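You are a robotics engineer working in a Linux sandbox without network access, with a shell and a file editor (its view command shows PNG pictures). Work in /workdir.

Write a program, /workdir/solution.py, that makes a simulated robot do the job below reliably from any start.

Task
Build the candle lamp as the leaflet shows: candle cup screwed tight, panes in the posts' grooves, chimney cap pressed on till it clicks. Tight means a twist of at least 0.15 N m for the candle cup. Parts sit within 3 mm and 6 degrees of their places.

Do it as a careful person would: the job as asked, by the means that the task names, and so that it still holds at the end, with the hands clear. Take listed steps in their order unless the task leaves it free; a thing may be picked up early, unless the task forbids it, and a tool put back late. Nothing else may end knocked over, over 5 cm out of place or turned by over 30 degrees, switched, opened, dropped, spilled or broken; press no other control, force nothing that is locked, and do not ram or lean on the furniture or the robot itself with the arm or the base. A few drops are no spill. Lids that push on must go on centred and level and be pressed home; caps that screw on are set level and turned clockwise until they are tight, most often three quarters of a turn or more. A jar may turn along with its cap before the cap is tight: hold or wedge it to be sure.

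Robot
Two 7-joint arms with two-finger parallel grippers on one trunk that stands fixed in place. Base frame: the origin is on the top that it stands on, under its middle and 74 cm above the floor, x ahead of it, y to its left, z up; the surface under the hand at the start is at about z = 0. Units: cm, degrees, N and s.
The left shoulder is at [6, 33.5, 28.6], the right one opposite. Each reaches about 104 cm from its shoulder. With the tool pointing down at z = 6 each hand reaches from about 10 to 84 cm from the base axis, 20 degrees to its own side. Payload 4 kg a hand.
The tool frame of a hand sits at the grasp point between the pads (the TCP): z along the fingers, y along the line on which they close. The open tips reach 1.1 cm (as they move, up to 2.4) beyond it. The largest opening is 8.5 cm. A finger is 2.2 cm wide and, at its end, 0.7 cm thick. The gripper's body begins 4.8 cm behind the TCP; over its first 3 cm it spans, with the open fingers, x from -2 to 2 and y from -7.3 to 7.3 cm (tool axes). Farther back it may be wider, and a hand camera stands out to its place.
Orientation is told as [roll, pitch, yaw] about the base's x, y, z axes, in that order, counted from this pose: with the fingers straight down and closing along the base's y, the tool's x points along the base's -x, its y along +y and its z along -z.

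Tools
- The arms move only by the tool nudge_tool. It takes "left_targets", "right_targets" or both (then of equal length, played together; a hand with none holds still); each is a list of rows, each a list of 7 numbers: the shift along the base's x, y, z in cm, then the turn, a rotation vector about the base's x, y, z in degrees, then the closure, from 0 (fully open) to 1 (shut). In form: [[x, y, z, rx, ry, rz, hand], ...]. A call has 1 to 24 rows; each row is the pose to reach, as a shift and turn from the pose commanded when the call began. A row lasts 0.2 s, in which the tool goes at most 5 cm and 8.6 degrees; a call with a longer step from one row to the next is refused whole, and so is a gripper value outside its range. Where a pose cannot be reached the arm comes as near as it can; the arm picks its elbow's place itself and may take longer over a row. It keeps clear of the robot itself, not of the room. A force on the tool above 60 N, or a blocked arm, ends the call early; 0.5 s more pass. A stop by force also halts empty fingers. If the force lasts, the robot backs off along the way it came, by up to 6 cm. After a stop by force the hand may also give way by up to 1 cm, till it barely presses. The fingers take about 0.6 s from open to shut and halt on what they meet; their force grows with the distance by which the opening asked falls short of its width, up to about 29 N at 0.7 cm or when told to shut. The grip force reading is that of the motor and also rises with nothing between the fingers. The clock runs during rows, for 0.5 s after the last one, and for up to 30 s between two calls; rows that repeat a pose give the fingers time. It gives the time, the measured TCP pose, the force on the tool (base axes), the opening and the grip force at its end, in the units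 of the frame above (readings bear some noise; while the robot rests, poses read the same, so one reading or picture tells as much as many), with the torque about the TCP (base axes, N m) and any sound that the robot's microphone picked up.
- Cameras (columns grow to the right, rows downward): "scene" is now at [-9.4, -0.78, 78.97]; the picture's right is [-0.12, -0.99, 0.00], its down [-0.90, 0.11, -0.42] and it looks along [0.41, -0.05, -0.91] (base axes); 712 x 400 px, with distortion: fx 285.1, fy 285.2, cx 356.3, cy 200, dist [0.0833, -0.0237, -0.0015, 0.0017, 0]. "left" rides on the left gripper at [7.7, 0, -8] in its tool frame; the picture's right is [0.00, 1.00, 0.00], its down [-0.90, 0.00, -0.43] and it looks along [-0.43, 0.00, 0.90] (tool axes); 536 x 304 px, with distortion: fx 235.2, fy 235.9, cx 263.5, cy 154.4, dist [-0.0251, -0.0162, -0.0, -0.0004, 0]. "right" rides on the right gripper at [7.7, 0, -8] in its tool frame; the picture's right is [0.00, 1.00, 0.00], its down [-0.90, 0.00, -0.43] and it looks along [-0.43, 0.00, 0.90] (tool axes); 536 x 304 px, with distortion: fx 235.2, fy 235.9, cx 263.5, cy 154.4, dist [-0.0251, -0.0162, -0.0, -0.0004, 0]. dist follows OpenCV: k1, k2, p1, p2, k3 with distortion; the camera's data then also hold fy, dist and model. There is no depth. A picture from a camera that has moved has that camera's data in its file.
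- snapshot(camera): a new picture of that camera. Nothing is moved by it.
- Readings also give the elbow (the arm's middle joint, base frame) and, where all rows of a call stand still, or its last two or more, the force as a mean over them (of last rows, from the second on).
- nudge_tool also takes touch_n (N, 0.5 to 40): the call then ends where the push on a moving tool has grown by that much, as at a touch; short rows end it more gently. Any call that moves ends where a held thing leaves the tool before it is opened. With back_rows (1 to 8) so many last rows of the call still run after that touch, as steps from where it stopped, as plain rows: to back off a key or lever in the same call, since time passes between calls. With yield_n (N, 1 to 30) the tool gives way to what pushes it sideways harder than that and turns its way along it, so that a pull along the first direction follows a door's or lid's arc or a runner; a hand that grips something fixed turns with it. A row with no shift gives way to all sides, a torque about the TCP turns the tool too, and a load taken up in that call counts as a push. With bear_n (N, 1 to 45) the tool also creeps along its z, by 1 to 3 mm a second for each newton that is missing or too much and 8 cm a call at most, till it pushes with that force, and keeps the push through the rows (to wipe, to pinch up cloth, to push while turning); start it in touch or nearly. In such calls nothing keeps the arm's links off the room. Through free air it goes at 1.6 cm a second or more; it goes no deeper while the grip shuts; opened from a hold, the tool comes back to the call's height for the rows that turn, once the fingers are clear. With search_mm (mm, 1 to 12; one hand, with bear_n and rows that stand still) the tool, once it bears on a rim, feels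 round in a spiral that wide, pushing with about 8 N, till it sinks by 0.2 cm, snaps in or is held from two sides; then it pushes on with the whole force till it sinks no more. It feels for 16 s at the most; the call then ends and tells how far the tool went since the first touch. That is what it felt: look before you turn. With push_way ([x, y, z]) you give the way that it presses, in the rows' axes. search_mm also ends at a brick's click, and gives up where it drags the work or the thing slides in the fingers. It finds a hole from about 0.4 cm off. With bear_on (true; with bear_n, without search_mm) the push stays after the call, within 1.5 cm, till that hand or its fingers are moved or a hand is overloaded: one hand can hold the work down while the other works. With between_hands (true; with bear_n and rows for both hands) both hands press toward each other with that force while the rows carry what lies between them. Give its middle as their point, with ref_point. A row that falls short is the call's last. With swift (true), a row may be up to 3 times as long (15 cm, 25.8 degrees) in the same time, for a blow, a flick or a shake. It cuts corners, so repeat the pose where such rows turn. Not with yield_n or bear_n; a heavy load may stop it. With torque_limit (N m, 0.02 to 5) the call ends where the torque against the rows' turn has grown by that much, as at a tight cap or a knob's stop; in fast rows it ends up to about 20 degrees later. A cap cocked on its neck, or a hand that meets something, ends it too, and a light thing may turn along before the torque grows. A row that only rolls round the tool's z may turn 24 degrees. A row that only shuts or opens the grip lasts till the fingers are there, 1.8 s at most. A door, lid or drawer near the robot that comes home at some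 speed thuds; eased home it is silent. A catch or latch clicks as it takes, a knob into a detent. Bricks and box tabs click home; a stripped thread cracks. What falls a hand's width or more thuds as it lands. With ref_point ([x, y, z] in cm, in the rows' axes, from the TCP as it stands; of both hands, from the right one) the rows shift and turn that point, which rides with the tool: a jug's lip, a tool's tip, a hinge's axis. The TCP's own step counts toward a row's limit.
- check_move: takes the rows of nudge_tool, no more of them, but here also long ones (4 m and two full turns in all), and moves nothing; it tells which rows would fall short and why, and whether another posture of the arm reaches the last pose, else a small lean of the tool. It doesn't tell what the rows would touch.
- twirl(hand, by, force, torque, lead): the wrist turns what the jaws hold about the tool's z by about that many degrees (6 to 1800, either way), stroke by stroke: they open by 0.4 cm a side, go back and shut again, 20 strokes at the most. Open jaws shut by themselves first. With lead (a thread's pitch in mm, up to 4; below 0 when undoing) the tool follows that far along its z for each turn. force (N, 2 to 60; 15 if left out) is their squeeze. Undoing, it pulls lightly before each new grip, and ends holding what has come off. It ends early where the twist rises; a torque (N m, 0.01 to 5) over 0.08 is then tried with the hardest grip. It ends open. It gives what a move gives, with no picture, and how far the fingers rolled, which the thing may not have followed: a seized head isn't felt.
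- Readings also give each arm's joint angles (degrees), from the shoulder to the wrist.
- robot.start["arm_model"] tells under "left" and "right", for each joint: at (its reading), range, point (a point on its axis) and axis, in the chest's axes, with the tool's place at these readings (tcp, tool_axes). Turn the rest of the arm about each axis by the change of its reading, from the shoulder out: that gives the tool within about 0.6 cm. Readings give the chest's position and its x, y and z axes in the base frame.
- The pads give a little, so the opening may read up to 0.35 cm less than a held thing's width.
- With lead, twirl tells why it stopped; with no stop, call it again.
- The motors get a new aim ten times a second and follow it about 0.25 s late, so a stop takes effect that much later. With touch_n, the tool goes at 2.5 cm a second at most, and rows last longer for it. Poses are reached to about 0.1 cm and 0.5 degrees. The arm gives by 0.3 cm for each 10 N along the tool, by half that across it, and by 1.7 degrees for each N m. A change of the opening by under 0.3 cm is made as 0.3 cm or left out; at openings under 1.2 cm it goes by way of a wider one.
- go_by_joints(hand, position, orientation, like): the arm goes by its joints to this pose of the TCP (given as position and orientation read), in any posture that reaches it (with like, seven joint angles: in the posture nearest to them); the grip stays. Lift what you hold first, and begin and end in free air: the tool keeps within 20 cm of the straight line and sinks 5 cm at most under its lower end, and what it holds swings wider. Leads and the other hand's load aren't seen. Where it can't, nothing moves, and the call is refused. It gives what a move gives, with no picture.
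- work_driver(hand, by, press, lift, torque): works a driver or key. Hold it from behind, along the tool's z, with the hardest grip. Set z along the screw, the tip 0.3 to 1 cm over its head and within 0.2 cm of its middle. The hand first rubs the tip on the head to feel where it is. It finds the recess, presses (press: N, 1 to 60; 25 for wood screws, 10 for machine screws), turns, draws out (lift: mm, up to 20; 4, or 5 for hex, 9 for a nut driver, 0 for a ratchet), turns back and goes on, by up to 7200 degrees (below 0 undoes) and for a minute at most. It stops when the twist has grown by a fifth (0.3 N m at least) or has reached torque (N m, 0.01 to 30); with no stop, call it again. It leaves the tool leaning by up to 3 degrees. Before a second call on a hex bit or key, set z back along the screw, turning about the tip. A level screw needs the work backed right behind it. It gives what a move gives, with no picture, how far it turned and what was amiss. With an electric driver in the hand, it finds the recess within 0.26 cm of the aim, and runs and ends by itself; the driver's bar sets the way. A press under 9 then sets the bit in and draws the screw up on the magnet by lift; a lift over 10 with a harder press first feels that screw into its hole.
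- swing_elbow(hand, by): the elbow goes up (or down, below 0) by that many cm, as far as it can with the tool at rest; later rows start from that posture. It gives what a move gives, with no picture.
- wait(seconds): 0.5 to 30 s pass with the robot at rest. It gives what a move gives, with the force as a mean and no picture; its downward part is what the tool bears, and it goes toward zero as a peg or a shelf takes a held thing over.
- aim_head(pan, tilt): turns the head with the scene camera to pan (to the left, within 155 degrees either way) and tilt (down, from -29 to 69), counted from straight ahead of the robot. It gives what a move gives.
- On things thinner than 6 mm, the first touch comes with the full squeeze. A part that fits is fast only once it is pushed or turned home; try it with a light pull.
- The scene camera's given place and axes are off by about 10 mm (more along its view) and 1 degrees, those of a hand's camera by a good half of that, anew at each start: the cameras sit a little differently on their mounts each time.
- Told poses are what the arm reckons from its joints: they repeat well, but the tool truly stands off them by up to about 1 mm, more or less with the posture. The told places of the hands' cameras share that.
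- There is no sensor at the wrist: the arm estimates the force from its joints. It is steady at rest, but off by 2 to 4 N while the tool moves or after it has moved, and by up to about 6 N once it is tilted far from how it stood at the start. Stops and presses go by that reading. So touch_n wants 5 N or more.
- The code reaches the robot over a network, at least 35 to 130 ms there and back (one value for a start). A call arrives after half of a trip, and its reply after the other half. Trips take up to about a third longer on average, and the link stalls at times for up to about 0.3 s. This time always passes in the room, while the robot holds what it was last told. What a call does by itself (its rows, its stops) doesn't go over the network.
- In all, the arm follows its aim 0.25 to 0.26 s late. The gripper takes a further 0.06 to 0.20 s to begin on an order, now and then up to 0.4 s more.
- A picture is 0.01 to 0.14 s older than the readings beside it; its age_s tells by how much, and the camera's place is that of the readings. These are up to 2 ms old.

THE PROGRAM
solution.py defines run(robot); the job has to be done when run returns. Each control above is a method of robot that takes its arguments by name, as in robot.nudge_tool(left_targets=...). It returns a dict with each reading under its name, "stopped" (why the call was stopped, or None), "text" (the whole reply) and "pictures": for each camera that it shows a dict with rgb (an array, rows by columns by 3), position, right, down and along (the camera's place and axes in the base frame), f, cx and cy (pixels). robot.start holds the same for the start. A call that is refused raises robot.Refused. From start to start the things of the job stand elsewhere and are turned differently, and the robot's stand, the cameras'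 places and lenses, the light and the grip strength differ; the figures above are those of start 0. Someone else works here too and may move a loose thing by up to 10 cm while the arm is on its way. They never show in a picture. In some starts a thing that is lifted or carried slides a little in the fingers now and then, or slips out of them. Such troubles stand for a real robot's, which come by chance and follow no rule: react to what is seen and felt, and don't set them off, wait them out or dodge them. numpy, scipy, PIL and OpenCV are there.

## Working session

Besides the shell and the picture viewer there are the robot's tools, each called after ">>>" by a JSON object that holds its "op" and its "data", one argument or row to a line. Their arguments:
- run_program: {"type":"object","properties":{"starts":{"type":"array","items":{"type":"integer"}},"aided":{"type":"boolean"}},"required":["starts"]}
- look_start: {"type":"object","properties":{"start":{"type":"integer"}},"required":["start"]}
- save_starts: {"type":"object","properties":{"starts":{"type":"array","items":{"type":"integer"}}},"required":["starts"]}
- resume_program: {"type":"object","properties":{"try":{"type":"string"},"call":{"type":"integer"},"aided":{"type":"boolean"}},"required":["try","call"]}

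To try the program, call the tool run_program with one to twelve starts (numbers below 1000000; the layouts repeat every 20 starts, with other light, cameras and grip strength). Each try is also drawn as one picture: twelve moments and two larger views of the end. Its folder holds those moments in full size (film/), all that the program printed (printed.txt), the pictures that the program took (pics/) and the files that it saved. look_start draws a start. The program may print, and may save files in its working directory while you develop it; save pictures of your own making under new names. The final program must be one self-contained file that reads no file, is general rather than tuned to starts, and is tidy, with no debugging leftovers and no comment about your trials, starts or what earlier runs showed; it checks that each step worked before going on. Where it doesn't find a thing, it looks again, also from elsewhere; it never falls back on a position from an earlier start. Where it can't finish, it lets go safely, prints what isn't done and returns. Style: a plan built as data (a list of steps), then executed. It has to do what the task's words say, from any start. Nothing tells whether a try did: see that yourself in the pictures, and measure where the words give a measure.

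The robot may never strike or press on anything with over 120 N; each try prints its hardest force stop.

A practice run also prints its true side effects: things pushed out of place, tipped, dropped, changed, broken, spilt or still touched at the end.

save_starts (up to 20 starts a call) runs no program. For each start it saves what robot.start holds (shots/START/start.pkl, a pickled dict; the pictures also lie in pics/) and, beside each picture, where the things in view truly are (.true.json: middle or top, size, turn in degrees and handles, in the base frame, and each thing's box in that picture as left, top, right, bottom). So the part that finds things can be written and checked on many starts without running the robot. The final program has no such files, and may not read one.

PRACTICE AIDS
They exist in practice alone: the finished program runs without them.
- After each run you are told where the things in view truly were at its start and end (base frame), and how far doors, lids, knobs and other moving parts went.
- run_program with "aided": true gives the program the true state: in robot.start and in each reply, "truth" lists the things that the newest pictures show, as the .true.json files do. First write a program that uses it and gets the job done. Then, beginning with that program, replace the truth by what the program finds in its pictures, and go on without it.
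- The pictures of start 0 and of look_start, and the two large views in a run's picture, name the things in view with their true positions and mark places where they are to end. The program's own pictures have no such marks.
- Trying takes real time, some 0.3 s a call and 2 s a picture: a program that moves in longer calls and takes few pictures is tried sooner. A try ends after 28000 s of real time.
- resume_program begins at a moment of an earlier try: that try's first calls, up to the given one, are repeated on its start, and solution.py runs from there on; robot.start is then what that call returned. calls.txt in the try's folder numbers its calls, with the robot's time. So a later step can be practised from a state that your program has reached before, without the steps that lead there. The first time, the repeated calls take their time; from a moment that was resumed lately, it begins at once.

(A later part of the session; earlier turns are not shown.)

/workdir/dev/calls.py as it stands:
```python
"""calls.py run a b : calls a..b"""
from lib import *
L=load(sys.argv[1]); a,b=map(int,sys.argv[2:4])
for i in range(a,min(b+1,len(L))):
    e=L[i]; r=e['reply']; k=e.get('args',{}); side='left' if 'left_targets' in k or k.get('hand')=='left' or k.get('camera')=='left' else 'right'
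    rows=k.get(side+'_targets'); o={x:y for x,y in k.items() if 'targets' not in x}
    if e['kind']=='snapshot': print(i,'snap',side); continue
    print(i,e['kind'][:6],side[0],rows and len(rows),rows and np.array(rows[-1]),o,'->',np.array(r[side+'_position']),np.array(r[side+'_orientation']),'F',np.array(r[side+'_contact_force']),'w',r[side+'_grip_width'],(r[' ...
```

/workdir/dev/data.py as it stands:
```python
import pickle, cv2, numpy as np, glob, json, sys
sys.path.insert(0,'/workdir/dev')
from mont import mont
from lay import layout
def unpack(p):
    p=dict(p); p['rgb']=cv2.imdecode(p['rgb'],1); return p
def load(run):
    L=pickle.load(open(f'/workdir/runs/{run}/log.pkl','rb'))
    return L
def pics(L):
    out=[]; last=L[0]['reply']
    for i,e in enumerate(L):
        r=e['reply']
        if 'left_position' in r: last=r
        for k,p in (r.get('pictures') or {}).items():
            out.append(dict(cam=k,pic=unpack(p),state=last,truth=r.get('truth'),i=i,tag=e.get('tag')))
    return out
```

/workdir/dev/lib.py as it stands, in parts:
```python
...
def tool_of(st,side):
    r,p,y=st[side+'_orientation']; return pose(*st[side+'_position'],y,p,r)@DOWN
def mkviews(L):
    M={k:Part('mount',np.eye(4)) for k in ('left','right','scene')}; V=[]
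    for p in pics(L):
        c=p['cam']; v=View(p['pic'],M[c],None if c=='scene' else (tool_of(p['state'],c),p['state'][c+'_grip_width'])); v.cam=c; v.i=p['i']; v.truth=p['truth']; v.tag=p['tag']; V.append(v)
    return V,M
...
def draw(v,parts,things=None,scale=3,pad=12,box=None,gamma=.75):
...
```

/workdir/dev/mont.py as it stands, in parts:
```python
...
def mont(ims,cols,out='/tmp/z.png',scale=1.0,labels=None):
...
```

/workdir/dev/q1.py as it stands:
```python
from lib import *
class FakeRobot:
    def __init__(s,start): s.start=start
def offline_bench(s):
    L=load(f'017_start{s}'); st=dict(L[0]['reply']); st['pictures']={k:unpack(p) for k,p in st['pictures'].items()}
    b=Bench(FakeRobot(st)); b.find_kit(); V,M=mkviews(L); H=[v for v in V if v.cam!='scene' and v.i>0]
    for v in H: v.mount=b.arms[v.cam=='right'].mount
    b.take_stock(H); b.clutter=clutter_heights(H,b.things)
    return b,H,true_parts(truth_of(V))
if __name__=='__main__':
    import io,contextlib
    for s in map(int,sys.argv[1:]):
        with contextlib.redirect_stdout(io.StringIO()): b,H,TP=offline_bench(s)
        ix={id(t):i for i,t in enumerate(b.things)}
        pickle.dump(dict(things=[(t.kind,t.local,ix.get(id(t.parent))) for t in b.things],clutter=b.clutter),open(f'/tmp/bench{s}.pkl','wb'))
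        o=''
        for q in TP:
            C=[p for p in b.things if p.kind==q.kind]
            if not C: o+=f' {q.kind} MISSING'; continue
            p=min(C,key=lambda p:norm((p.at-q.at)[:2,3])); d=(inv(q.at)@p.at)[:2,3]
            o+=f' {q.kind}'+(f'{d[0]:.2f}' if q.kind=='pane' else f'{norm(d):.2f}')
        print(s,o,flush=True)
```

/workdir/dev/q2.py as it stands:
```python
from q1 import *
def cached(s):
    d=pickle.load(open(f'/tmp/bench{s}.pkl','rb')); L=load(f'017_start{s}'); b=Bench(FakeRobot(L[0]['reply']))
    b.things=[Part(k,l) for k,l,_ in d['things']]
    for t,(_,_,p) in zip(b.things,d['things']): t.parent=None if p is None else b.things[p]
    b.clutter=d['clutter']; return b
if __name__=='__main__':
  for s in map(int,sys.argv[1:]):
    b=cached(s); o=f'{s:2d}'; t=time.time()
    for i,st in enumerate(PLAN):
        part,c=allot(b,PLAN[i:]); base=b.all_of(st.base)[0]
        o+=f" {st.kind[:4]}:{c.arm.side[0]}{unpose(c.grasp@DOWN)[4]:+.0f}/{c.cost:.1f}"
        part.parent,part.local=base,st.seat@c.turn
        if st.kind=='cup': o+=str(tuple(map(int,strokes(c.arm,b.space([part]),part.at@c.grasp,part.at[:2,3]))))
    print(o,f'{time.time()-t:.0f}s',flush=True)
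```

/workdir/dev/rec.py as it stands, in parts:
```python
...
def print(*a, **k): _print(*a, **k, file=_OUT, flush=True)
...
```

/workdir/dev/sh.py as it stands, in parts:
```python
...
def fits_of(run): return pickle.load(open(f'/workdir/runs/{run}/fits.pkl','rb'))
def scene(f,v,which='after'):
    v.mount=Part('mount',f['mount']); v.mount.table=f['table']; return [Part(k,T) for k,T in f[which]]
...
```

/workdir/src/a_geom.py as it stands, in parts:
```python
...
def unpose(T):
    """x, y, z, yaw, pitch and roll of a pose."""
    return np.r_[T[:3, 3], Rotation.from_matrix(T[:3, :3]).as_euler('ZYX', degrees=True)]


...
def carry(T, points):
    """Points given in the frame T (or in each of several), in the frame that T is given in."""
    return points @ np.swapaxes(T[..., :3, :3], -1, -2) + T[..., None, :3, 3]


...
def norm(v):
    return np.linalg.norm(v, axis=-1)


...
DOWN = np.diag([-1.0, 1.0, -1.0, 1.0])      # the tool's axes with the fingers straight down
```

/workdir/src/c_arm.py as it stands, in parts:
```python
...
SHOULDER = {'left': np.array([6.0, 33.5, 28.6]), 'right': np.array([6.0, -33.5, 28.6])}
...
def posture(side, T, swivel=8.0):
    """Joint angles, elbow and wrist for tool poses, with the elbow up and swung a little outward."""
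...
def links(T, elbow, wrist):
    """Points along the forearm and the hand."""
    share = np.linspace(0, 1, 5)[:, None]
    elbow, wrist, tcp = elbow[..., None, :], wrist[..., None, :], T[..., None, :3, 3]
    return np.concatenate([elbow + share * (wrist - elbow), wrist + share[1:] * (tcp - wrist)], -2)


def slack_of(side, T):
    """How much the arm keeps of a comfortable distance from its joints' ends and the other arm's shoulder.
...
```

```bash
cd /workdir/dev && cat he.py | head -60; grep -n "pane" -A12 ../runs/024_start30/out.txt | sed -n 1,90p | cut -c1-160
```

```text
from lib import *
O=pickle.load(open('/tmp/peeks.pkl','rb'))
def view_of(o,w='view'):
    d=o[w]; v=View.__new__(View); v.__dict__.update(d); v.mount=Part('mount',o['mount']); v.mount.table=o['table']; v.fingers=[Part('fingers',d['hand'][0],shape=finger_shape(d['hand'][1]))]; return v
class Tool: pass
def setup(o,use_held):
    v=view_of(o); P=[Part(k,T) for k,T in o['state']]; p=P[o['k']]; tool=Part('tool',v.hand[0]); 
    rel=inv(v.hand[0])@p.at
    if not use_held: rel=rel@inv(o['hafter'][o['k']][1])@o['hbefore'][o['k']][1]
    h=HANDLING[p.kind].height; A=v.hand[0]@rel@pose(z=h); pinch=Part('pinch',inv(v.hand[0])@pose(*A[:3,3],unpose(v.hand[0]@DOWN)[3]),tool)
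    p.parent,p.local=pinch,inv(pinch.at)@v.hand[0]@rel
    return v,P,p,pinch,tool
def residual(o,P,p,tool):
    foot=[q for q in P if q.kind=='foot'][0]; b=(o['end']@inv(tool.at)@p.at)[:3,3]
    S={'post':np.c_[CORNERS,np.zeros(4)],'pane':np.array([[0,4.1,0],[0,-4.1,0],[4.1,0,0],[-4.1,0,0]])}.get(p.kind,np.zeros((1,3)))
    S=carry(foot.at,S); r=b-S[norm((S-b)[:,:2]).argmin()]; return r@pose(yaw=unpose(tool.at@DOWN)[3])[:3,:3]
def stats(R): R=np.array(R); return 'n %d mean %s sd %s p90 %s'%(len(R),R.mean(0).round(3).tolist(),R.std(0).round(3).tolist(),np.percentile(abs(R-np.median(R,0)),90,0).round(2).tolist())
if __name__=='__main__':
  for kind in ('post','pane','candle','cup','roof'):
    for use in (1,0):
        R=[]
        for o in O:
            if o['kind']==kind and o['end'] is not None: v,P,p,pinch,tool=setup(o,use); R.append(residual(o,P,p,tool))
        print(kind,use,stats(R))
5:  found pane rack [ 31.43 -51.21] 0.69 0.5
6-  found roof [ 38.54 -12.08] 0.89 0.63
7-  found candle [ 54.6  -11.42] 0.74 0.61
8-  found cap [ 25.11 -62.74] 0.82 0.77
9-  found dish [ 40.81 -30.07] 0.86 0.64
10-  found cup [ 43.7  -37.12] 0.61 0.78
11-   grooves [0.1  0.28 0.15 0.08] [6, 1, 0, 2]
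12-   grooves [0.1  0.09 0.28 0.27] [5, 1, 1, 4]
13-   grooves [0.08 0.31 0.28 0.06] [5, 3, 1, 5]
14-   grooves [0.1  0.28 0.3  0.07] [2, 1, 3, 5]
15-drip dish over the stud left 0.9 [ 40.79 -30.06   2.46 160.     8.     0.  ] 53.5
16-   sight dish 0.83 [ 0.03 -0.04  0.  ]
17-   grip 4.41
--
124:pane 1 in the grooves right 1.8 [ 38.84 -51.2   11.13 -89.88   0.     1.15] 391.9
125:   sight pane rack 0.68 [ 0.05 -0.01 -0.13]
126-   grip 0.27
127-   held 0.67 [0.23 0.06]
128-   sight foot 0.68 [ 0.02  0.01 -0.1 ]
129-   poke [ 0.02 -0.05 11.48] [0.6 0.5 3.8]
130-     aim [0. 0.] got [-0.02 -0.02]
131-   poke [ 0.    0.01 11.54] [0.  2.6 3.6]
132-     aim [0.03 0.05] got [0.05 0.08]
133-   poke [ 0.01 -0.02  1.03] [0.  2.6 4. ]
134-     aim [ 0.04 -0.06] got [ 0.03 -0.05]
135-   push [ 0.04 -0.07  0.75] [ 0.4  0.9 -0.1]
136-   sight foot 0.61 [-0.04 -0.01  0.18]
137-   placed 0.66 [-0.01 -0.    0.25  0.   -0.53  0.03]
138:pane 2 in the grooves right 4.4 [ 29.28 -51.24  11.13  89.82   0.     1.26] 450.6
139:   sight pane rack 0.65 [-0.08  0.02  0.12]
140-   grip 0.27
141-   held 0.79 [0.15 0.06]
142-   sight foot 0.59 [-0.    0.06  0.31]
143-   poke [-0.    0.01  0.96] [-1.   2.2  4.6]
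144-     aim [0. 0.] got [ 0.02 -0.01]
145-   push [-0.01 -0.01  0.01] [-0.9  0.5  2.4]
146-   sight foot 0.4 [ 0.56 -0.46  6.72]
147-   sight foot 0.6 [ 0.03 -0.    0.48]
148-   poke [-0.06  0.01  1.26] [-2.5  1.8  3.6]
149-     aim [0. 0.] got [-0.05 -0.01]
150-   push [0.01 0.01 0.02] [0.2 0.  2.1]
151-   sight foot 0.33 [ 0.11 -0.4   2.55]
--
162:pane 3 in the grooves right 0.0 [ 33.81 -51.21  11.13  90.02   0.    -1.07] 553.0
163:   sight pane rack 0.72 [-0.02 -0.01  0.08]
164-   grip 0.27
165-   held 0.76 [0.15 0.05]
166-   sight foot 0.45 [0.09 0.01 1.33]
167-   poke [ 0.11 -0.   11.51] [0.3 0.7 6.6]
168-     aim [0. 0.] got [0.13 0.04]
169-   poke [ 0.02 -0.01 11.52] [-0.6 -0.6  3.6]
170-     aim [-0.06 -0.02] got [-0.04  0.02]
171-   poke [-0.02 -0.   11.48] [-1.8  0.3  3. ]
172-     aim [-0.01 -0.05] got [0.03 0.03]
173-   poke [-0.07  0.02 -0.  ] [-2.3  0.5  3.8]
174-     aim [-0.01 -0.1 ] got [-0.08 -0.1 ]
175-   sight foot 0.31 [ 0.04 -0.11 -0.15]
--
202:   putting back: the pane does not go in
203:   sight pane rack 0.65 [-0.1  -0.   -0.19]
204-   poke [-0.02  0.05  2.09] [-1.   2.9  2.8]
205-     aim [0. 0.] got [0.02 0.06]
206-   poke [-0.01  0.05  2.11] [1.3 1.8 3. ]
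207-     aim [-0.03 -0.05] got [ 0. -0.]
208-   poke [-0.02  0.02  2.22] [-0.9  1.5  3.5]
209-     aim [-0.08 -0.02] got [-0.07  0.  ]
210-   poke [-0.    0.04  2.11] [-1.4  1.2  4.8]
211-     aim [ 0.09 -0.01] got [0.11 0.04]
212:   sight pane rack 0.64 [-0.   -0.02 -0.04]
213-   poke [-0.02  0.01  2.15] [-1.7  4.2  5.3]
214-     aim [ 0.06 -0.06] got [0.07 0.01]
215-   poke [ 0.01 -0.    0.63] [1.4 2.7 4.1]
216-     aim [0.03 0.08] got [0.1  0.09]
217:   sight pane rack 0.64 [-0.02  0.03 -0.11]
218:   retry: the pane does not go in
219:pane 3 in the grooves right 3.4 [ 23.72 -51.45  11.08  90.34 -24.    -0.9 ] 782.8
220:   sight pane rack 0.58 [ 0.05  0.01 -0.28]
221-   grip 0.32
222-   held 0.67 [0.28 0.07]
223-   sight foot 0.44 [ 0.01  0.02 -0.29]
224-   poke [ 0.02 -0.01 12.58] [-1.6 -0.1  5.1]
225-     aim [0. 0.] got [0.04 0.03]
226-   poke [ 0.03 -0.02 12.61] [-1.5  1.   5.4]
227-     aim [-0.04 -0.04] got [ 0.01 -0.01]
228-   poke [-0.    0.02 11.54] [0.2 0.7 5.4]
229-     aim [-0.09  0.02] got [-0.07  0.08]
230-   poke [-0.05 -0.05  0.01] [-2.1  0.   4.8]
231-     aim [-0.07 -0.07] got [-0.12 -0.09]
232-   sight foot 0.28 [ 0.1   0.05 -0.88]
--
```

```bash
cd /workdir/dev && python3 - <<'EOF'
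from sh import *
run='024_start30'; L=load(run); V,M=mkviews(L); V={v.i:v for v in V}; F=[f for f in fits_of(run) if 'pane 1' in f['tag'] or 'pane 2' in f['tag']]
ims=[];lab=[]
for call in sorted({f['call'] for f in F})[2:11]:
    G=[f for f in F if f['call']==call]; v=V[call]; P=scene(G[-1],v); foot=[p for p in P if p.kind=='foot'][0]
    posts=[p for p in P if p.kind=='post']
    ims.append(draw(v,posts,P,scale=1.6,box=(110,20,420,304))); lab.append(call)
    print(call,[ (t['tilt']) for t in v.truth if t['name']=='grooved post'])
mont(ims,3,labels=lab)
EOF
```

```text
212 [0, 0, 0, 0]
228 [6, 0, 0, 7]
231 [5, 0, 0, 5]
233 [5, 0, 0, 5]
236 [5, 0, 0, 5]
239 [5, 0, 0, 5]
249 [4, 0, 1, 7]
252 [5, 0, 0, 7]
260 [4, 0, 0, 9]
```

View /tmp/z.png

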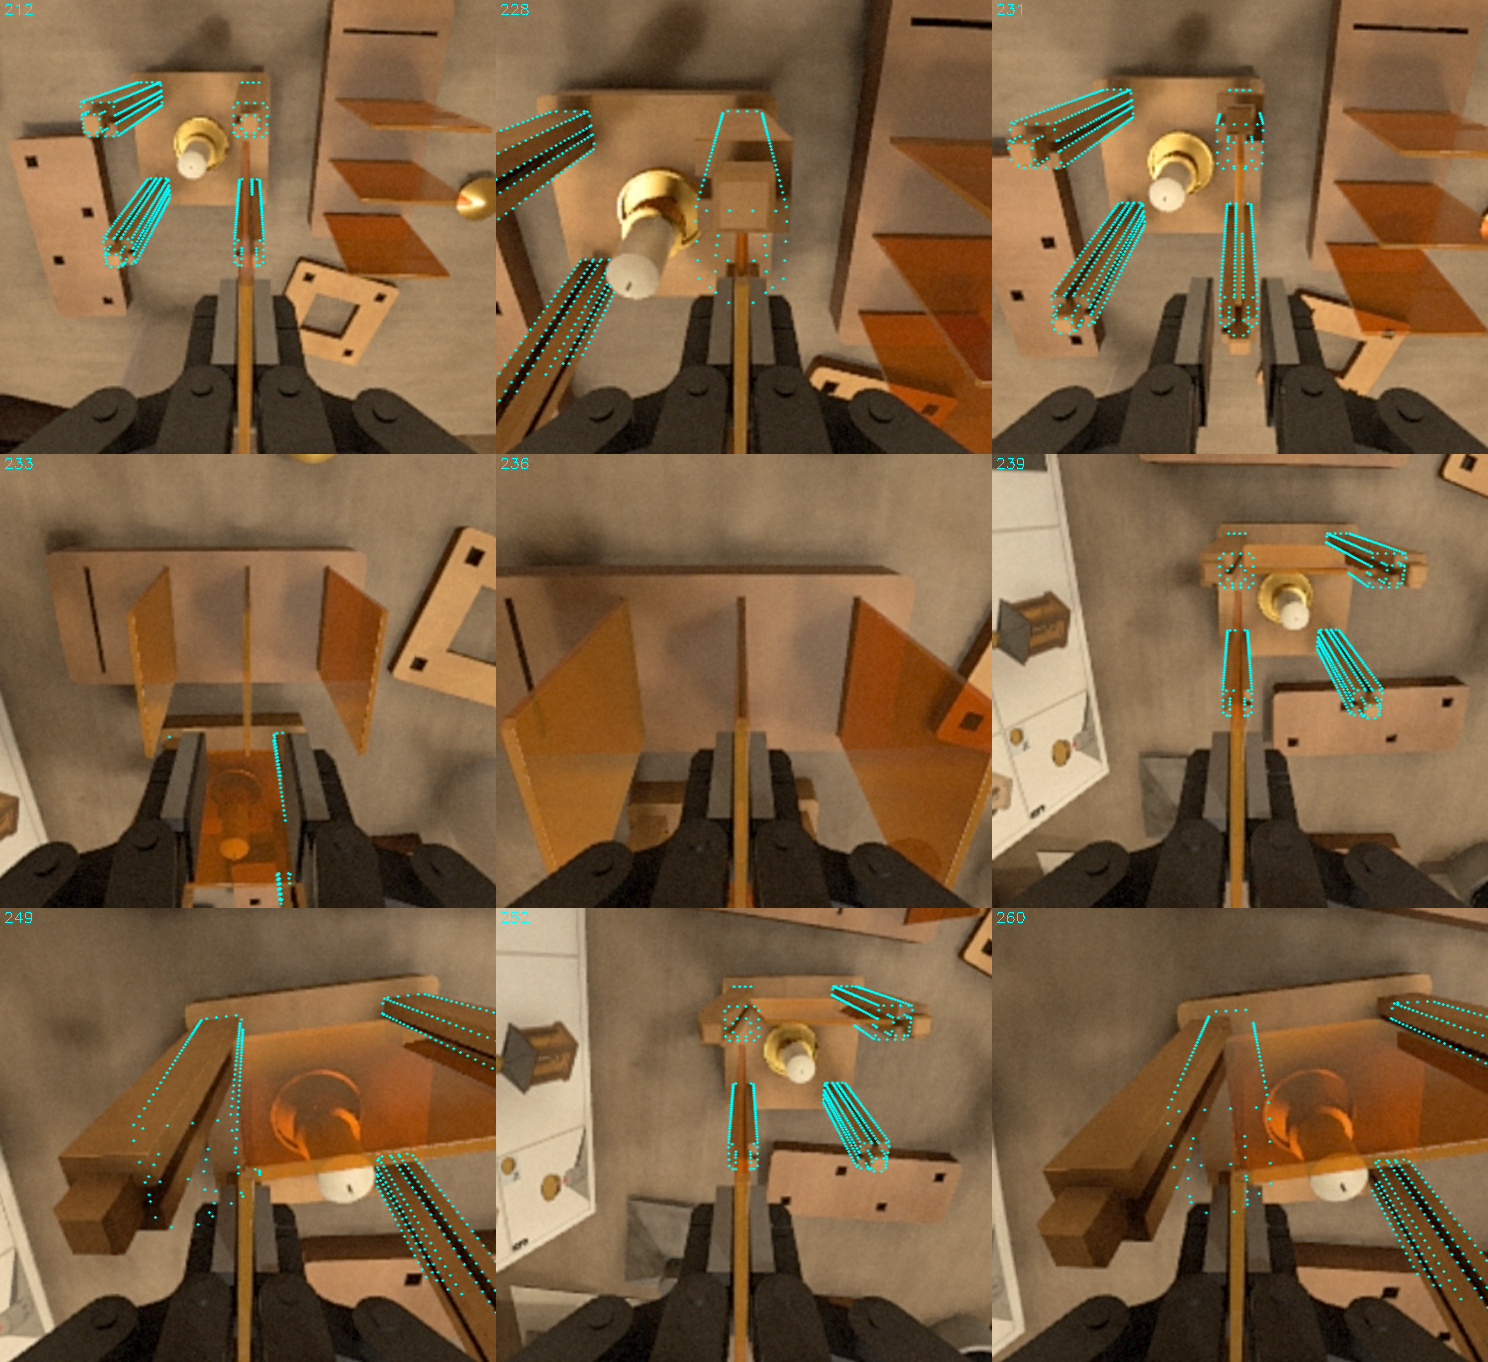

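```bash
cd /workdir/dev && sed -n '/^candle cup on/,$p' ../runs/024_start38/out.txt | head -50 | cut -c1-330; echo; grep -n "short\|retry\|jump\|stop\]" ../runs/024_start31/out.txt | head -40 | cut -c1-300; cat q6.py
```

```text
candle cup on the stud right 1.5 [ 44.51 -42.32   3.66 -80.    -8.     0.  ] 122.1
   sight cup 0.76 [ 0.04 -0.05  0.  ]
   grip 2.7
   held 0.78 [0.01 0.08]
   sight foot 0.82 [0.06 0.04 0.09]
   in hand cup 0.91 0.91 [-0.12  0.07  0.03 -0.34  0.3   0.03]
   poke [-0.02  0.05 -0.03] [-0.7  1.1  3.7]
     aim [0. 0.] got [-0.01  0.04]
   sight foot 0.63 [0.02 0.14 0.07]
   placed 0.83 [ 0.01 -0.01 -0.   -0.   -0.13 -0.38]
screw left 16 [ 26.35 -36.43   6.16 179.93   8.     0.  ] 153.2
   retry: the left arm does not get through
screw left 16 [ 26.35 -36.43   6.16 179.93   8.     0.  ] 157.9
   retry: the left arm does not get through
screw left 16 [ 26.35 -36.43   6.16 179.93   8.     0.  ] 159.3
   retry: the left arm does not get through
screw left 16 [ 26.35 -36.43   6.16 179.93   8.     0.  ] 160.6
   retry: the left arm does not get through
screw left 16 [ 26.35 -36.43   6.16 179.93   8.     0.  ] 161.8
   retry: the left arm does not get through
screw left 16 [ 26.35 -36.43   6.16 179.93   8.     0.  ] 162.9
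   retry: the left arm does not get through
screw left 16 [ 26.35 -36.43   6.16 179.93   8.     0.  ] 164.2
   retry: the left arm does not get through
Stopped: the left arm does not get through. Not done: candle cup screwed tight; candle in the cup; post 1 in the foot; post 2 in the foot; post 3 in the foot; post 4 in the foot; pane 1 in the grooves; pane 2 in the grooves; pane 3 in the grooves; pane 4 in the grooves; top frame on the posts; roof on the frame; chimney cap on t

29:   [short] 51 left  row 6 (row 6: the arm would meet the other arm; short by 1.8 cm and 9.0 degrees)
31:   retry: the left arm does not get through
36:   [stop] 63 stopped in row 3 (left hand): the held thing left the tool; the commanded pose is now the measured one
37:   retry: the cup slipped out
43:   retry: the left arm does not get through
48:   [short] 85 left  row 4 (row 4: the arm would meet the other arm; short by 4.8 cm and 0.0 degrees)
50:   retry: the left arm does not get through
94:   [stop] 162 stopped in row 6 (right hand): the torque grew by the amount asked; the commanded pose is now the measured one
99:   [stop] 170 stopped in row 3 (right hand): the torque grew by the amount asked; the commanded pose is now the measured one
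102:   [stop] 174 stopped in row 7 (right hand): the torque grew by the amount asked; the commanded pose is now the measured one
105:   [stop] 178 stopped in row 18 (right hand): the torque grew by the amount asked; the commanded pose is now the measured one
108:   [stop] 182 stopped in row 13 (right hand): the torque grew by the amount asked; the commanded pose is now the measured one
115:   retry: the cup does not get tight
125:   [stop] 210 stopped in row 4 (right hand): the torque grew by the amount asked; the commanded pose is now the measured one
128:   [stop] 214 stopped in row 19 (right hand): the torque grew by the amount asked; the commanded pose is now the measured one
131:   [stop] 218 stopped in row 11 (right hand): the torque grew by the amount asked; the commanded pose is now the measured one
134:   [stop] 222 stopped in row 5 (right hand): the torque grew by the amount asked; the commanded pose is now the measured one
141:   [stop] 234 stopped in row 7 (right hand): the torque grew by the amount asked; the commanded pose is now the measured one
144:   [stop] 238 stopped in row 8 (right hand): the torque grew by the amount asked; the commanded pose is now the measured one
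149:   [stop] 246 stopped in row 4 (right hand): the torque grew by the amount asked; the commanded pose is now the measured one
152:   [stop] 250 stopped in row 4 (right hand): the torque grew by the amount asked; the commanded pose is now the measured one
190:   retry: the post does not look seated
195:   retry: the fingers miss the post
200:   retry: the fingers miss the post
205:   retry: the fingers miss the post
210:   retry: the fingers miss the post
215:   retry: the fingers miss the post
220:   retry: the fingers miss the post
from q2 import *
for s in map(int,sys.argv[1:]):
    b=cached(s); o=f'{s:2d}'; t=time.time()
    for i,st in enumerate(PLAN):
        if st.action is place:
            part,c=allot(b,PLAN[i:]); base=b.all_of(st.base)[0]
            o+=f" {st.kind[:4]}:{c.arm.side[0]}{unpose(c.grasp@DOWN)[4]:+.0f}/{c.cost:.1f}"
            part.parent,part.local=base,st.seat@c.turn
        elif st.kind=='cup': arm,S=choose_stroke(b,part); o+=f' scr:{arm.side[0]}{len(S)}'
        else: arm,T=choose_press(b,part); o+=f' press:{arm.side[0]}{unpose(T@DOWN)[4]:+.0f}'
    print(o,f'{time.time()-t:.0f}s',flush=True)
```

```bash
cd /workdir/dev && cat q2.py; sed -n 15,56p ../runs/024_start31/out.txt | cut -c1-200; python3 calls.py 024_start31 44 53 | cut -c1-260; python3 calls.py 024_start38 72 90 | cut -c1-220; grep "truly, at the start" -r ../runs/024_start38/*.txt | cut -c1-100; grep -n "^screw" ../runs/02[24]*/out.txt
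```

```text
from q1 import *
def cached(s):
    d=pickle.load(open(f'/tmp/bench{s}.pkl','rb')); L=load(f'017_start{s}'); b=Bench(FakeRobot(L[0]['reply']))
    b.things=[Part(k,l) for k,l,_ in d['things']]
    for t,(_,_,p) in zip(b.things,d['things']): t.parent=None if p is None else b.things[p]
    b.clutter=d['clutter']; return b
if __name__=='__main__':
  for s in map(int,sys.argv[1:]):
    b=cached(s); o=f'{s:2d}'; t=time.time()
    for i,st in enumerate(PLAN):
        part,c=allot(b,PLAN[i:]); base=b.all_of(st.base)[0]
        o+=f" {st.kind[:4]}:{c.arm.side[0]}{unpose(c.grasp@DOWN)[4]:+.0f}/{c.cost:.1f}"
        part.parent,part.local=base,st.seat@c.turn
        if st.kind=='cup': o+=str(tuple(map(int,strokes(c.arm,b.space([part]),part.at@c.grasp,part.at[:2,3]))))
    print(o,f'{time.time()-t:.0f}s',flush=True)
drip dish over the stud left 1.6 [ 23.45 -39.31   2.55 100.    16.    -0.  ] 54.0
   sight dish 0.84 [-0.08  0.    0.  ]
   grip 4.45
   held 0.77 [0.01 0.02]
   sight foot 0.87 [-0.06  0.01 -0.02]
   in hand dish 0.69 0.71 [ 0.04 -0.06  0.08  0.04 -0.73 -1.82]
   poke [-0.04 -0.02 -0.04] [-1.5  0.6  3.2]
     aim [0. 0.] got [-0.04 -0.03]
   sight foot 0.92 [0.01 0.02 0.01]
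   placed 0.69 [-0.01 -0.01 -0.28  0.    0.92 -1.24]
candle cup on the stud left 1.9 [ 13.88 -24.15   3.62   0.    16.     0.  ] 93.9
   sight cup 0.91 [-0.02  0.02  0.  ]
   grip 2.67
   held 0.7 [ 0.03 -0.01]
   [short] 51 left  row 6 (row 6: the arm would meet the other arm; short by 1.8 cm and 9.0 degrees)
   putting back: the left arm does not get through
   retry: the left arm does not get through
candle cup on the stud left 2.3 [  13.79  -23.9     3.62 -140.    -16.      0.  ] 117.7
   sight cup 0.86 [-0.16 -0.05  0.  ]
   grip 2.67
   held 0.77 [-0.01 -0.01]
   [stop] 63 stopped in row 3 (left hand): the held thing left the tool; the commanded pose is now the measured one
   retry: the cup slipped out
candle cup on the stud left 2.3 [  13.79  -23.9     3.62 -140.    -16.      0.  ] 137.1
   sight cup 0.86 [-0.22  0.09  0.  ]
   grip 2.67
   held 0.78 [ 0.02 -0.01]
   putting back: the left arm does not get through
   retry: the left arm does not get through
candle cup on the stud left 3.6 [ 13.31 -23.82   3.62 120.    16.     0.  ] 157.1
   sight cup 0.78 [ 0.06 -0.02  0.  ]
   grip 2.67
   held 0.62 [ 0.06 -0.02]
   [short] 85 left  row 4 (row 4: the arm would meet the other arm; short by 4.8 cm and 0.0 degrees)
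   putting back: the left arm does not get through
   retry: the left arm does not get through
candle cup on the stud right 3.7 [  13.78  -23.66    3.56 -120.    -24.      0.  ] 181.0
   sight cup 0.75 [ 0.01 -0.03  0.  ]
   grip 2.67
   held 0.64 [0.09 0.02]
   sight foot 0.65 [ 0.    0.   -0.04]
   in hand cup 0.81 0.83 [ 0.03  0.05  0.03 -0.28 -0.15 -0.41]
44 snap left
45 nudge_ l 23 [ -18.48   13.07   -0.75   -0.23    0.1  -131.83    0.4 ] {} -> [ 16.12 -24.12  11.28] [-0.1 16.1 -0.2] F [-2.6  0.1  0.4] w 5.12  candle c
46 snap left
47 nudge_ l 10 [-2.23  0.02 -7.69  0.    0.    0.    0.4 ] {'touch_n': 12} -> [ 13.81 -24.08   3.66] [-0.1 16.  -0.1] F [-0.4 -0.4  0.9] w 5.12  candle c
48 nudge_ l 1 [0. 0. 0. 0. 0. 0. 1.] {} -> [ 13.83 -24.09   3.69] [-0.1 16.  -0.1] F [-0.4 -0.5  1.1] w 2.67  candle c
49 snap left
50 nudge_ l 3 [0. 0. 3. 0. 0. 0. 1.] {} -> [ 13.88 -24.06   6.63] [-0.1 16.  -0.1] F [-2.7  0.1  0. ] w 2.67  candle c
51 nudge_ l 24 [ 21.97 -14.55   3.37  -0.     0.   131.82   1.  ] {} -> [ 15.15 -24.93  18.7 ] [ 0.1 16.   7.8] F [-3.1  0.6  0.2] w 2.67  candle c
52 nudge_ l 3 [ 0.    0.   11.99 -0.    0.   -0.    1.  ] {} -> [ 15.1 -24.9  30.6] [ 0.2 16.   7.8] F [-2.7  0.9 -1.1] w 2.67  candle c
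53 nudge_ l 8 [ -1.32   0.79 -24.    -0.1   -0.01  -7.77   1.  ] {} -> [ 13.82 -24.08   6.59] [ 0.  16.1 -0.3] F [-1.9  0.7  0. ] w 2.65  candle c
72 nudge_ r 24 [ 0.    0.   -3.02  0.    0.    0.    1.  ] {'touch_n': 6} -> [ 26.73 -36.52   6.15] [  0.   -8.2 164.1] F [-0.6  0.8  0.1] w 2.7 stopped in row 24 (right hand): the force on the tool changed by as mu cand
73 nudge_ r 1 [ 0.    0.   -0.15  0.    0.    0.    1.  ] {} -> [ 26.73 -36.52   6.15] [  0.   -8.2 164.1] F [-0.7  1.1  3.7] w 2.7  candle c
74 snap right
75 nudge_ r 1 [0.   0.   0.   0.   0.   0.   0.54] {} -> [ 26.71 -36.5    6.04] [  0.   -8.2 164.1] F [-0.6  0.6  0. ] w 3.91  candle c
76 nudge_ r 4 [ 1.11 -0.32  7.92  0.    0.    0.    0.54] {} -> [ 27.82 -36.81  13.96] [  0.   -8.  164.1] F [-1.   0.  -0.2] w 3.91  candle c
77 snap right
78 nudge_ r 12 [-27.07 -26.16  24.08  -7.71  -4.82 -83.81   0.54] {} -> [  0.73 -62.99  38.02] [-0.1  0.  80.1] F [-0.4  0.5 -0.2] w 3.91  candle c
79 nudge_ l 1 [0.   0.   0.   0.   0.   0.   0.55] {} -> [35.5  38.73 38.  ] [   0.     0.3 -170.1] F [-0.8  0.8  1.5] w 3.8  candle c
80 nudge_ l 1 [0.   0.   0.   0.   0.   0.   0.55] {} -> [35.5  38.73 38.  ] [   0.     0.3 -170.1] F [-0.9  0.8  1.5] w 3.8  candle c
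81 nudge_ l 1 [0.   0.   0.   0.   0.   0.   0.55] {} -> [35.5  38.73 38.  ] [   0.     0.3 -170.1] F [-0.7  0.7  1.4] w 3.8  candle c
82 nudge_ l 1 [0.   0.   0.   0.   0.   0.   0.55] {} -> [35.5  38.73 38.  ] [   0.     0.3 -170.1] F [-0.8  0.8  1.4] w 3.8  candle c
83 nudge_ l 1 [0.   0.   0.   0.   0.   0.   0.55] {} -> [35.5  38.73 38.  ] [   0.     0.3 -170.1] F [-0.8  0.7  1.4] w 3.8  candle c
84 nudge_ l 1 [0.   0.   0.   0.   0.   0.   0.55] {} -> [35.5  38.73 38.  ] [   0.     0.3 -170.1] F [-0.8  0.8  1.5] w 3.8  candle c
85 nudge_ l 1 [0.   0.   0.   0.   0.   0.   0.55] {} -> [35.5  38.73 38.  ] [   0.     0.3 -170.1] F [-0.8  0.7  1.4] w 3.8  candle c
../runs/022_start0/out.txt:45:screw left 22 [  32.16   -9.16    6.18 -113.25    0.      0.  ] 150.1
../runs/022_start10/out.txt:35:screw right 22 [ 29.88 -36.74   6.18 -78.7    0.     0.  ] 119.9
../runs/022_start13/out.txt:35:screw right 22 [ 35.98 -37.55   6.18 -36.93   0.     0.  ] 120.6
../runs/022_start19/out.txt:35:screw left 22 [ 29.43  40.83   6.18 -42.76   0.     0.  ] 120.7
../runs/022_start2/out.txt:38:screw left 22 [  32.04    2.31    6.18 -116.82    0.      0.  ] 154.6
../runs/022_start4/out.txt:35:screw left 22 [  26.92   -3.      6.18 -117.29    0.      0.  ] 138.3
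../runs/022_start6/out.txt:35:screw left 22 [   7.82  -13.54    6.18 -143.21    0.      0.  ] 129.8
../runs/022_start8/out.txt:35:screw left 22 [  30.04   -7.38    6.18 -132.74    0.      0.  ] 125.6
../runs/024_start23/out.txt:44:screw left 22 [  29.48   -7.95    6.18 -136.02    0.      0.  ] 159.9
../runs/024_start27/out.txt:41:screw left 22 [  26.25   -9.81    6.18 -120.56    0.      0.  ] 134.3
../runs/024_start29/out.txt:35:screw left 22 [  23.96   -7.01    6.18 -149.22    0.      0.  ] 127.6
../runs/024_start30/out.txt:35:screw right 22 [ 29.86 -36.79   6.18 -79.11   0.     0.  ] 119.9
../runs/024_start31/out.txt:77:screw right 22 [  36.09  -38.91    6.18 -120.25    0.      0.  ] 247.6
../runs/024_start31/out.txt:116:screw right 22 [  36.2   -38.55    5.88 -121.91    0.      0.  ] 417.0
../runs/024_start32/out.txt:44:screw left 22 [  29.4    -8.09    6.18 -128.11    0.      0.  ] 189.8
../runs/024_start34/out.txt:36:screw left 22 [  31.44    1.14    6.18 -118.71    0.      0.  ] 155.4
../runs/024_start35/out.txt:50:screw left 22 [  29.52    2.      6.18 -119.94    0.      0.  ] 238.8
../runs/024_start36/out.txt:46:screw left 16 [ 29.47  -3.02   6.18 159.89   0.     0.  ] 151.2
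../runs/024_start37/out.txt:35:screw left 22 [  29.56   -8.08    6.18 -128.06    0.      0.  ] 120.1
../runs/024_start38/out.txt:46:screw left 16 [ 26.35 -36.43   6.16 179.93   8.     0.  ] 153.2
../runs/024_start38/out.txt:48:screw left 16 [ 26.35 -36.43   6.16 179.93   8.     0.  ] 157.9
../runs/024_start38/out.txt:50:screw left 16 [ 26.35 -36.43   6.16 179.93   8.     0.  ] 159.3
../runs/024_start38/out.txt:52:screw left 16 [ 26.35 -36.43   6.16 179.93   8.     0.  ] 160.6
../runs/024_start38/out.txt:54:screw left 16 [ 26.35 -36.43   6.16 179.93   8.     0.  ] 161.8
../runs/024_start38/out.txt:56:screw left 16 [ 26.35 -36.43   6.16 179.93   8.     0.  ] 162.9
../runs/024_start38/out.txt:58:screw left 16 [ 26.35 -36.43   6.16 179.93   8.     0.  ] 164.2
../runs/024_start39/out.txt:35:screw left 22 [ 29.37  40.9    6.18 -74.38   0.     0.  ] 117.0
```

```bash
cd /workdir/dev && python3 - <<'EOF'
from lib import *
import glob
rows=[]
for d in sorted(glob.glob('/workdir/runs/0[12]*_start*')):
    run=d.split('/')[-1]
    try: L=load(run)
    except Exception: continue
    for i,e in enumerate(L):
        r=e['reply']
        for k in r:
            if 'out of reach' in k:
                side=k.split()[0].rstrip('_'); side='left' if 'left' in k else 'right'; T=tool_of(r,side); q,el,wr=posture(side,T); sh=SHOULDER[side]*[1,-1,1]
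                P=links(T,el,wr)-sh; P[:,2]=np.minimum(P[:,2],0); cam=carry(T,np.array([[7.9,0,-9.9],[6.2,0,-15.2]]))-sh; cam[:,2]=np.minimum(cam[:,2],0)
                print(run,i,side,str(r[k])[:75],'|',unpose(T@DOWN).round(0),'hand',norm(P).min().round(1),'cam',norm(cam).round(1),'slack',slack_of(side,T).round(2))
    # closest successful
    for i,e in enumerate(L):
        r=e['reply']
        if e['kind']=='nudge_tool':
            side='left' if 'left_targets' in e['args'] else 'right'; T=tool_of(r,side); q,el,wr=posture(side,T); sh=SHOULDER[side]*[1,-1,1]
            P=links(T,el,wr)-sh; P[:,2]=np.minimum(P[:,2],0); cam=carry(T,np.array([[7.9,0,-9.9],[6.2,0,-15.2]]))-sh; cam[:,2]=np.minimum(cam[:,2],0)
            rows.append((norm(P).min(),norm(cam).min(),run,i))
print(sorted(rows)[:6]); print(sorted(rows,key=lambda r:r[1])[:6])
EOF
ls /tmp/bench*.pkl; cat q1.py
```

```text
017_start1 32 right row 7 (row 7: joint 1 at its end (1 is at the shoulder); short by 1.3 cm an | [  43.   -4.   30. -116.    0.   -0.] hand 52.3 cam [50.3 50.7] slack 1.0
017_start2 33 right row 7 (row 7: joint 1 at its end (1 is at the shoulder); short by 1.3 cm an | [  43.   -4.   30. -116.    0.   -0.] hand 52.3 cam [50.4 50.7] slack 1.0
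017_start5 32 right row 4 (row 4: joint 1 at its end (1 is at the shoulder); short by 0.9 cm an | [ 42.  -3.  30. -78.   0.   0.] hand 51.5 cam [45.1 46.4] slack 1.0
018_start1 18 left row 9 (row 9: joint 1 at its end (1 is at the shoulder); short by 0.5 cm an | [ 43.   4.  35. 120.   0.   0.] hand 52.9 cam [51.4 51.6] slack 1.0
019_start1 18 left row 9 (row 9: joint 1 at its end (1 is at the shoulder); short by 0.5 cm an | [ 43.   4.  35. 120.   0.   0.] hand 52.9 cam [51.4 51.6] slack 1.0
020_start1 18 left row 9 (row 9: joint 1 at its end (1 is at the shoulder); short by 0.5 cm an | [ 43.   4.  35. 120.   0.   0.] hand 52.9 cam [51.4 51.7] slack 1.0
020_start5 34 right row 6 (row 6: joint 1 at its end (1 is at the shoulder); short by 1.4 cm an | [ 42.  -4.  35. -77.   0.   0.] hand 51.9 cam [45.3 46.7] slack 1.0
020_start5 46 right row 4 (row 4: joint 4 at its end (1 is at the shoulder); short by 1.8 cm an | [22. 35. 20. 40. -0.  0.] hand 15.3 cam [10.4 11.4] slack -0.88
021_start1 18 left row 9 (row 9: joint 1 at its end (1 is at the shoulder); short by 0.5 cm an | [ 43.   4.  35. 120.   0.   0.] hand 52.9 cam [51.4 51.6] slack 1.0
021_start5 34 right row 6 (row 6: joint 1 at its end (1 is at the shoulder); short by 1.4 cm an | [ 42.  -4.  34. -77.   0.   0.] hand 52.0 cam [45.4 46.8] slack 1.0
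021_start5 47 right row 4 (row 4: joint 4 at its end (1 is at the shoulder); short by 4.8 cm an | [22. 35. 20. 40. -0.  0.] hand 15.3 cam [10.4 11.4] slack -0.88
022_start10 196 left row 2 (row 2: the arm would meet the other arm; short by 0.9 cm and 0.0 deg | [  13.  -27.   14. -178.   -8.   -0.] hand 11.8 cam [19.1 17.2] slack -0.41
022_start10 197 left row 1 (row 1: the arm would meet the other arm; short by 3.0 cm and 0.0 deg | [  13.  -27.   14. -178.   -8.   -0.] hand 11.8 cam [19.1 17.2] slack -0.41
022_start10 198 left row 1 (row 1: the arm would meet the other arm; short by 4.1 cm and 0.0 deg | [  13.  -27.   14. -178.   -8.   -0.] hand 11.8 cam [19.1 17.2] slack -0.41
022_start10 199 left row 1 (row 1: the arm would meet the other arm; short by 2.0 cm and 0.0 deg | [  13.  -27.   14. -178.   -8.   -0.] hand 11.8 cam [19.1 17.2] slack -0.41
022_start10 200 left row 1 (row 1: the arm would meet the other arm; short by 4.1 cm and 0.0 deg | [  13.  -27.   14. -178.   -8.   -0.] hand 11.8 cam [19.1 17.2] slack -0.41
022_start10 202 left row 4 (row 4: the arm would meet the other arm; short by 2.8 cm and 0.0 deg | [  13.  -27.   23. -178.   -8.   -0.] hand 11.0 cam [18.1 17.2] slack -0.68
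022_start10 204 left row 3 (row 3: the arm would meet the other arm; short by 2.8 cm and 0.0 deg | [  13.  -27.   23. -178.   -8.   -0.] hand 10.9 cam [18.1 17.2] slack -0.69
022_start10 206 left row 3 (row 3: the arm would meet the other arm; short by 3.7 cm and 0.0 deg | [  13.  -27.   23. -178.   -8.   -0.] hand 10.9 cam [18.1 17.1] slack -0.69
022_start2 35 right row 9 (row 9: joint 1 at its end (1 is at the shoulder); short by 2.5 cm an | [  43.   -4.   34. -112.    0.    0.] hand 52.7 cam [50.1 50.6] slack 1.0
022_start6 246 left row 10 (row 10: the arm would meet the other arm; short by 0.7 cm and 4.0 d | [ 18. -19.  29.  49.   0.  -1.] hand 18.9 cam [11.  12.8] slack 1.0
022_start6 247 left row 1 (row 1: the arm would meet the other arm; short by 3.9 cm and 0.0 deg | [ 18. -19.  29.  49.   0.  -1.] hand 18.9 cam [11.  12.7] slack 1.0
024_start31 51 left row 6 (row 6: the arm would meet the other arm; short by 1.8 cm and 9.0 deg | [ 15. -25.  19.   8.  16.   0.] hand 14.5 cam [ 9.  11.1] slack 0.51
024_start31 85 left row 4 (row 4: the arm would meet the other arm; short by 4.8 cm and 0.0 deg | [ 13. -24.  21. 120.  16.   0.] hand 13.1 cam [11.2 11.6] slack 0.03
024_start35 35 right row 9 (row 9: joint 1 at its end (1 is at the shoulder); short by 2.2 cm an | [  43.   -4.   34. -113.    0.    0.] hand 52.7 cam [50.3 50.7] slack 1.0
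024_start35 299 left row 1 | [25.  7. 20. -6.  0.  0.] hand 44.7 cam [42.7 43. ] slack 1.0
024_start35 301 left row 6 (row 6: joint 1 at its end (1 is at the shoulder); short by 1.0 cm an | [26.  7. 16. -5. -0. -0.] hand 44.7 cam [42.7 42.9] slack 1.0
024_start35 305 left row 5 (row 5: joint 1 at its end (1 is at the shoulder); short by 0.4 cm an | [26.  7. 16. 84.  0.  0.] hand 44.6 cam [37.4 38.9] slack 1.0
[(np.float64(10.919376768153818), np.float64(17.141452878498484), '022_start10', 206), (np.float64(10.936404925154536), np.float64(17.16626640859478), '022_start10', 204), (np.float64(10.957557772176484), np.float64(17.168259438567343), '022_start10', 202), (np.float64(11.76802342573629), np.float64(17.19114917429128), '022_start10', 197), (np.float64(11.76802342573629), np.float64(17.19114917429128), '022_start10', 198), (np.float64(11.76802342573629), np.float64(17.19114917429128), '022_start10', 199)]
[(np.float64(12.520782723136762), np.float64(8.991876429249805), '024_start31', 52), (np.float64(14.533141757966469), np.float64(9.003394208980028), '024_start31', 51), (np.float64(17.18108825579935), np.float64(10.307751614430805), '022_start13', 200), (np.float64(14.749260452886773), np.float64(10.363313706920358), '016_start19', 17), (np.float64(15.566849226111927), np.float64(10.37287964003016), '024_start37', 225), (np.float64(15.345530603265257), np.float64(10.434818007055222), '021_start5', 47)]
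/tmp/bench0.pkl
/tmp/bench1.pkl
/tmp/bench10.pkl
/tmp/bench11.pkl
/tmp/bench13.pkl
/tmp/bench19.pkl
/tmp/bench2.pkl
/tmp/bench3.pkl
/tmp/bench4.pkl
/tmp/bench5.pkl
/tmp/bench6.pkl
/tmp/bench7.pkl
from lib import *
class FakeRobot:
    def __init__(s,start): s.start=start
def offline_bench(s):
    L=load(f'017_start{s}'); st=dict(L[0]['reply']); st['pictures']={k:unpack(p) for k,p in st['pictures'].items()}
    b=Bench(FakeRobot(st)); b.find_kit(); V,M=mkviews(L); H=[v for v in V if v.cam!='scene' and v.i>0]
    for v in H: v.mount=b.arms[v.cam=='right'].mount
    b.take_stock(H); b.clutter=clutter_heights(H,b.things)
    return b,H,true_parts(truth_of(V))
if __name__=='__main__':
    import io,contextlib
    for s in map(int,sys.argv[1:]):
        with contextlib.redirect_stdout(io.StringIO()): b,H,TP=offline_bench(s)
        ix={id(t):i for i,t in enumerate(b.things)}
        pickle.dump(dict(things=[(t.kind,t.local,ix.get(id(t.parent))) for t in b.things],clutter=b.clutter),open(f'/tmp/bench{s}.pkl','wb'))
        o=''
        for q in TP:
            C=[p for p in b.things if p.kind==q.kind]
            if not C: o+=f' {q.kind} MISSING'; continue
            p=min(C,key=lambda p:norm((p.at-q.at)[:2,3])); d=(inv(q.at)@p.at)[:2,3]
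            o+=f' {q.kind}'+(f'{d[0]:.2f}' if q.kind=='pane' else f'{norm(d):.2f}')
        print(s,o,flush=True)
```

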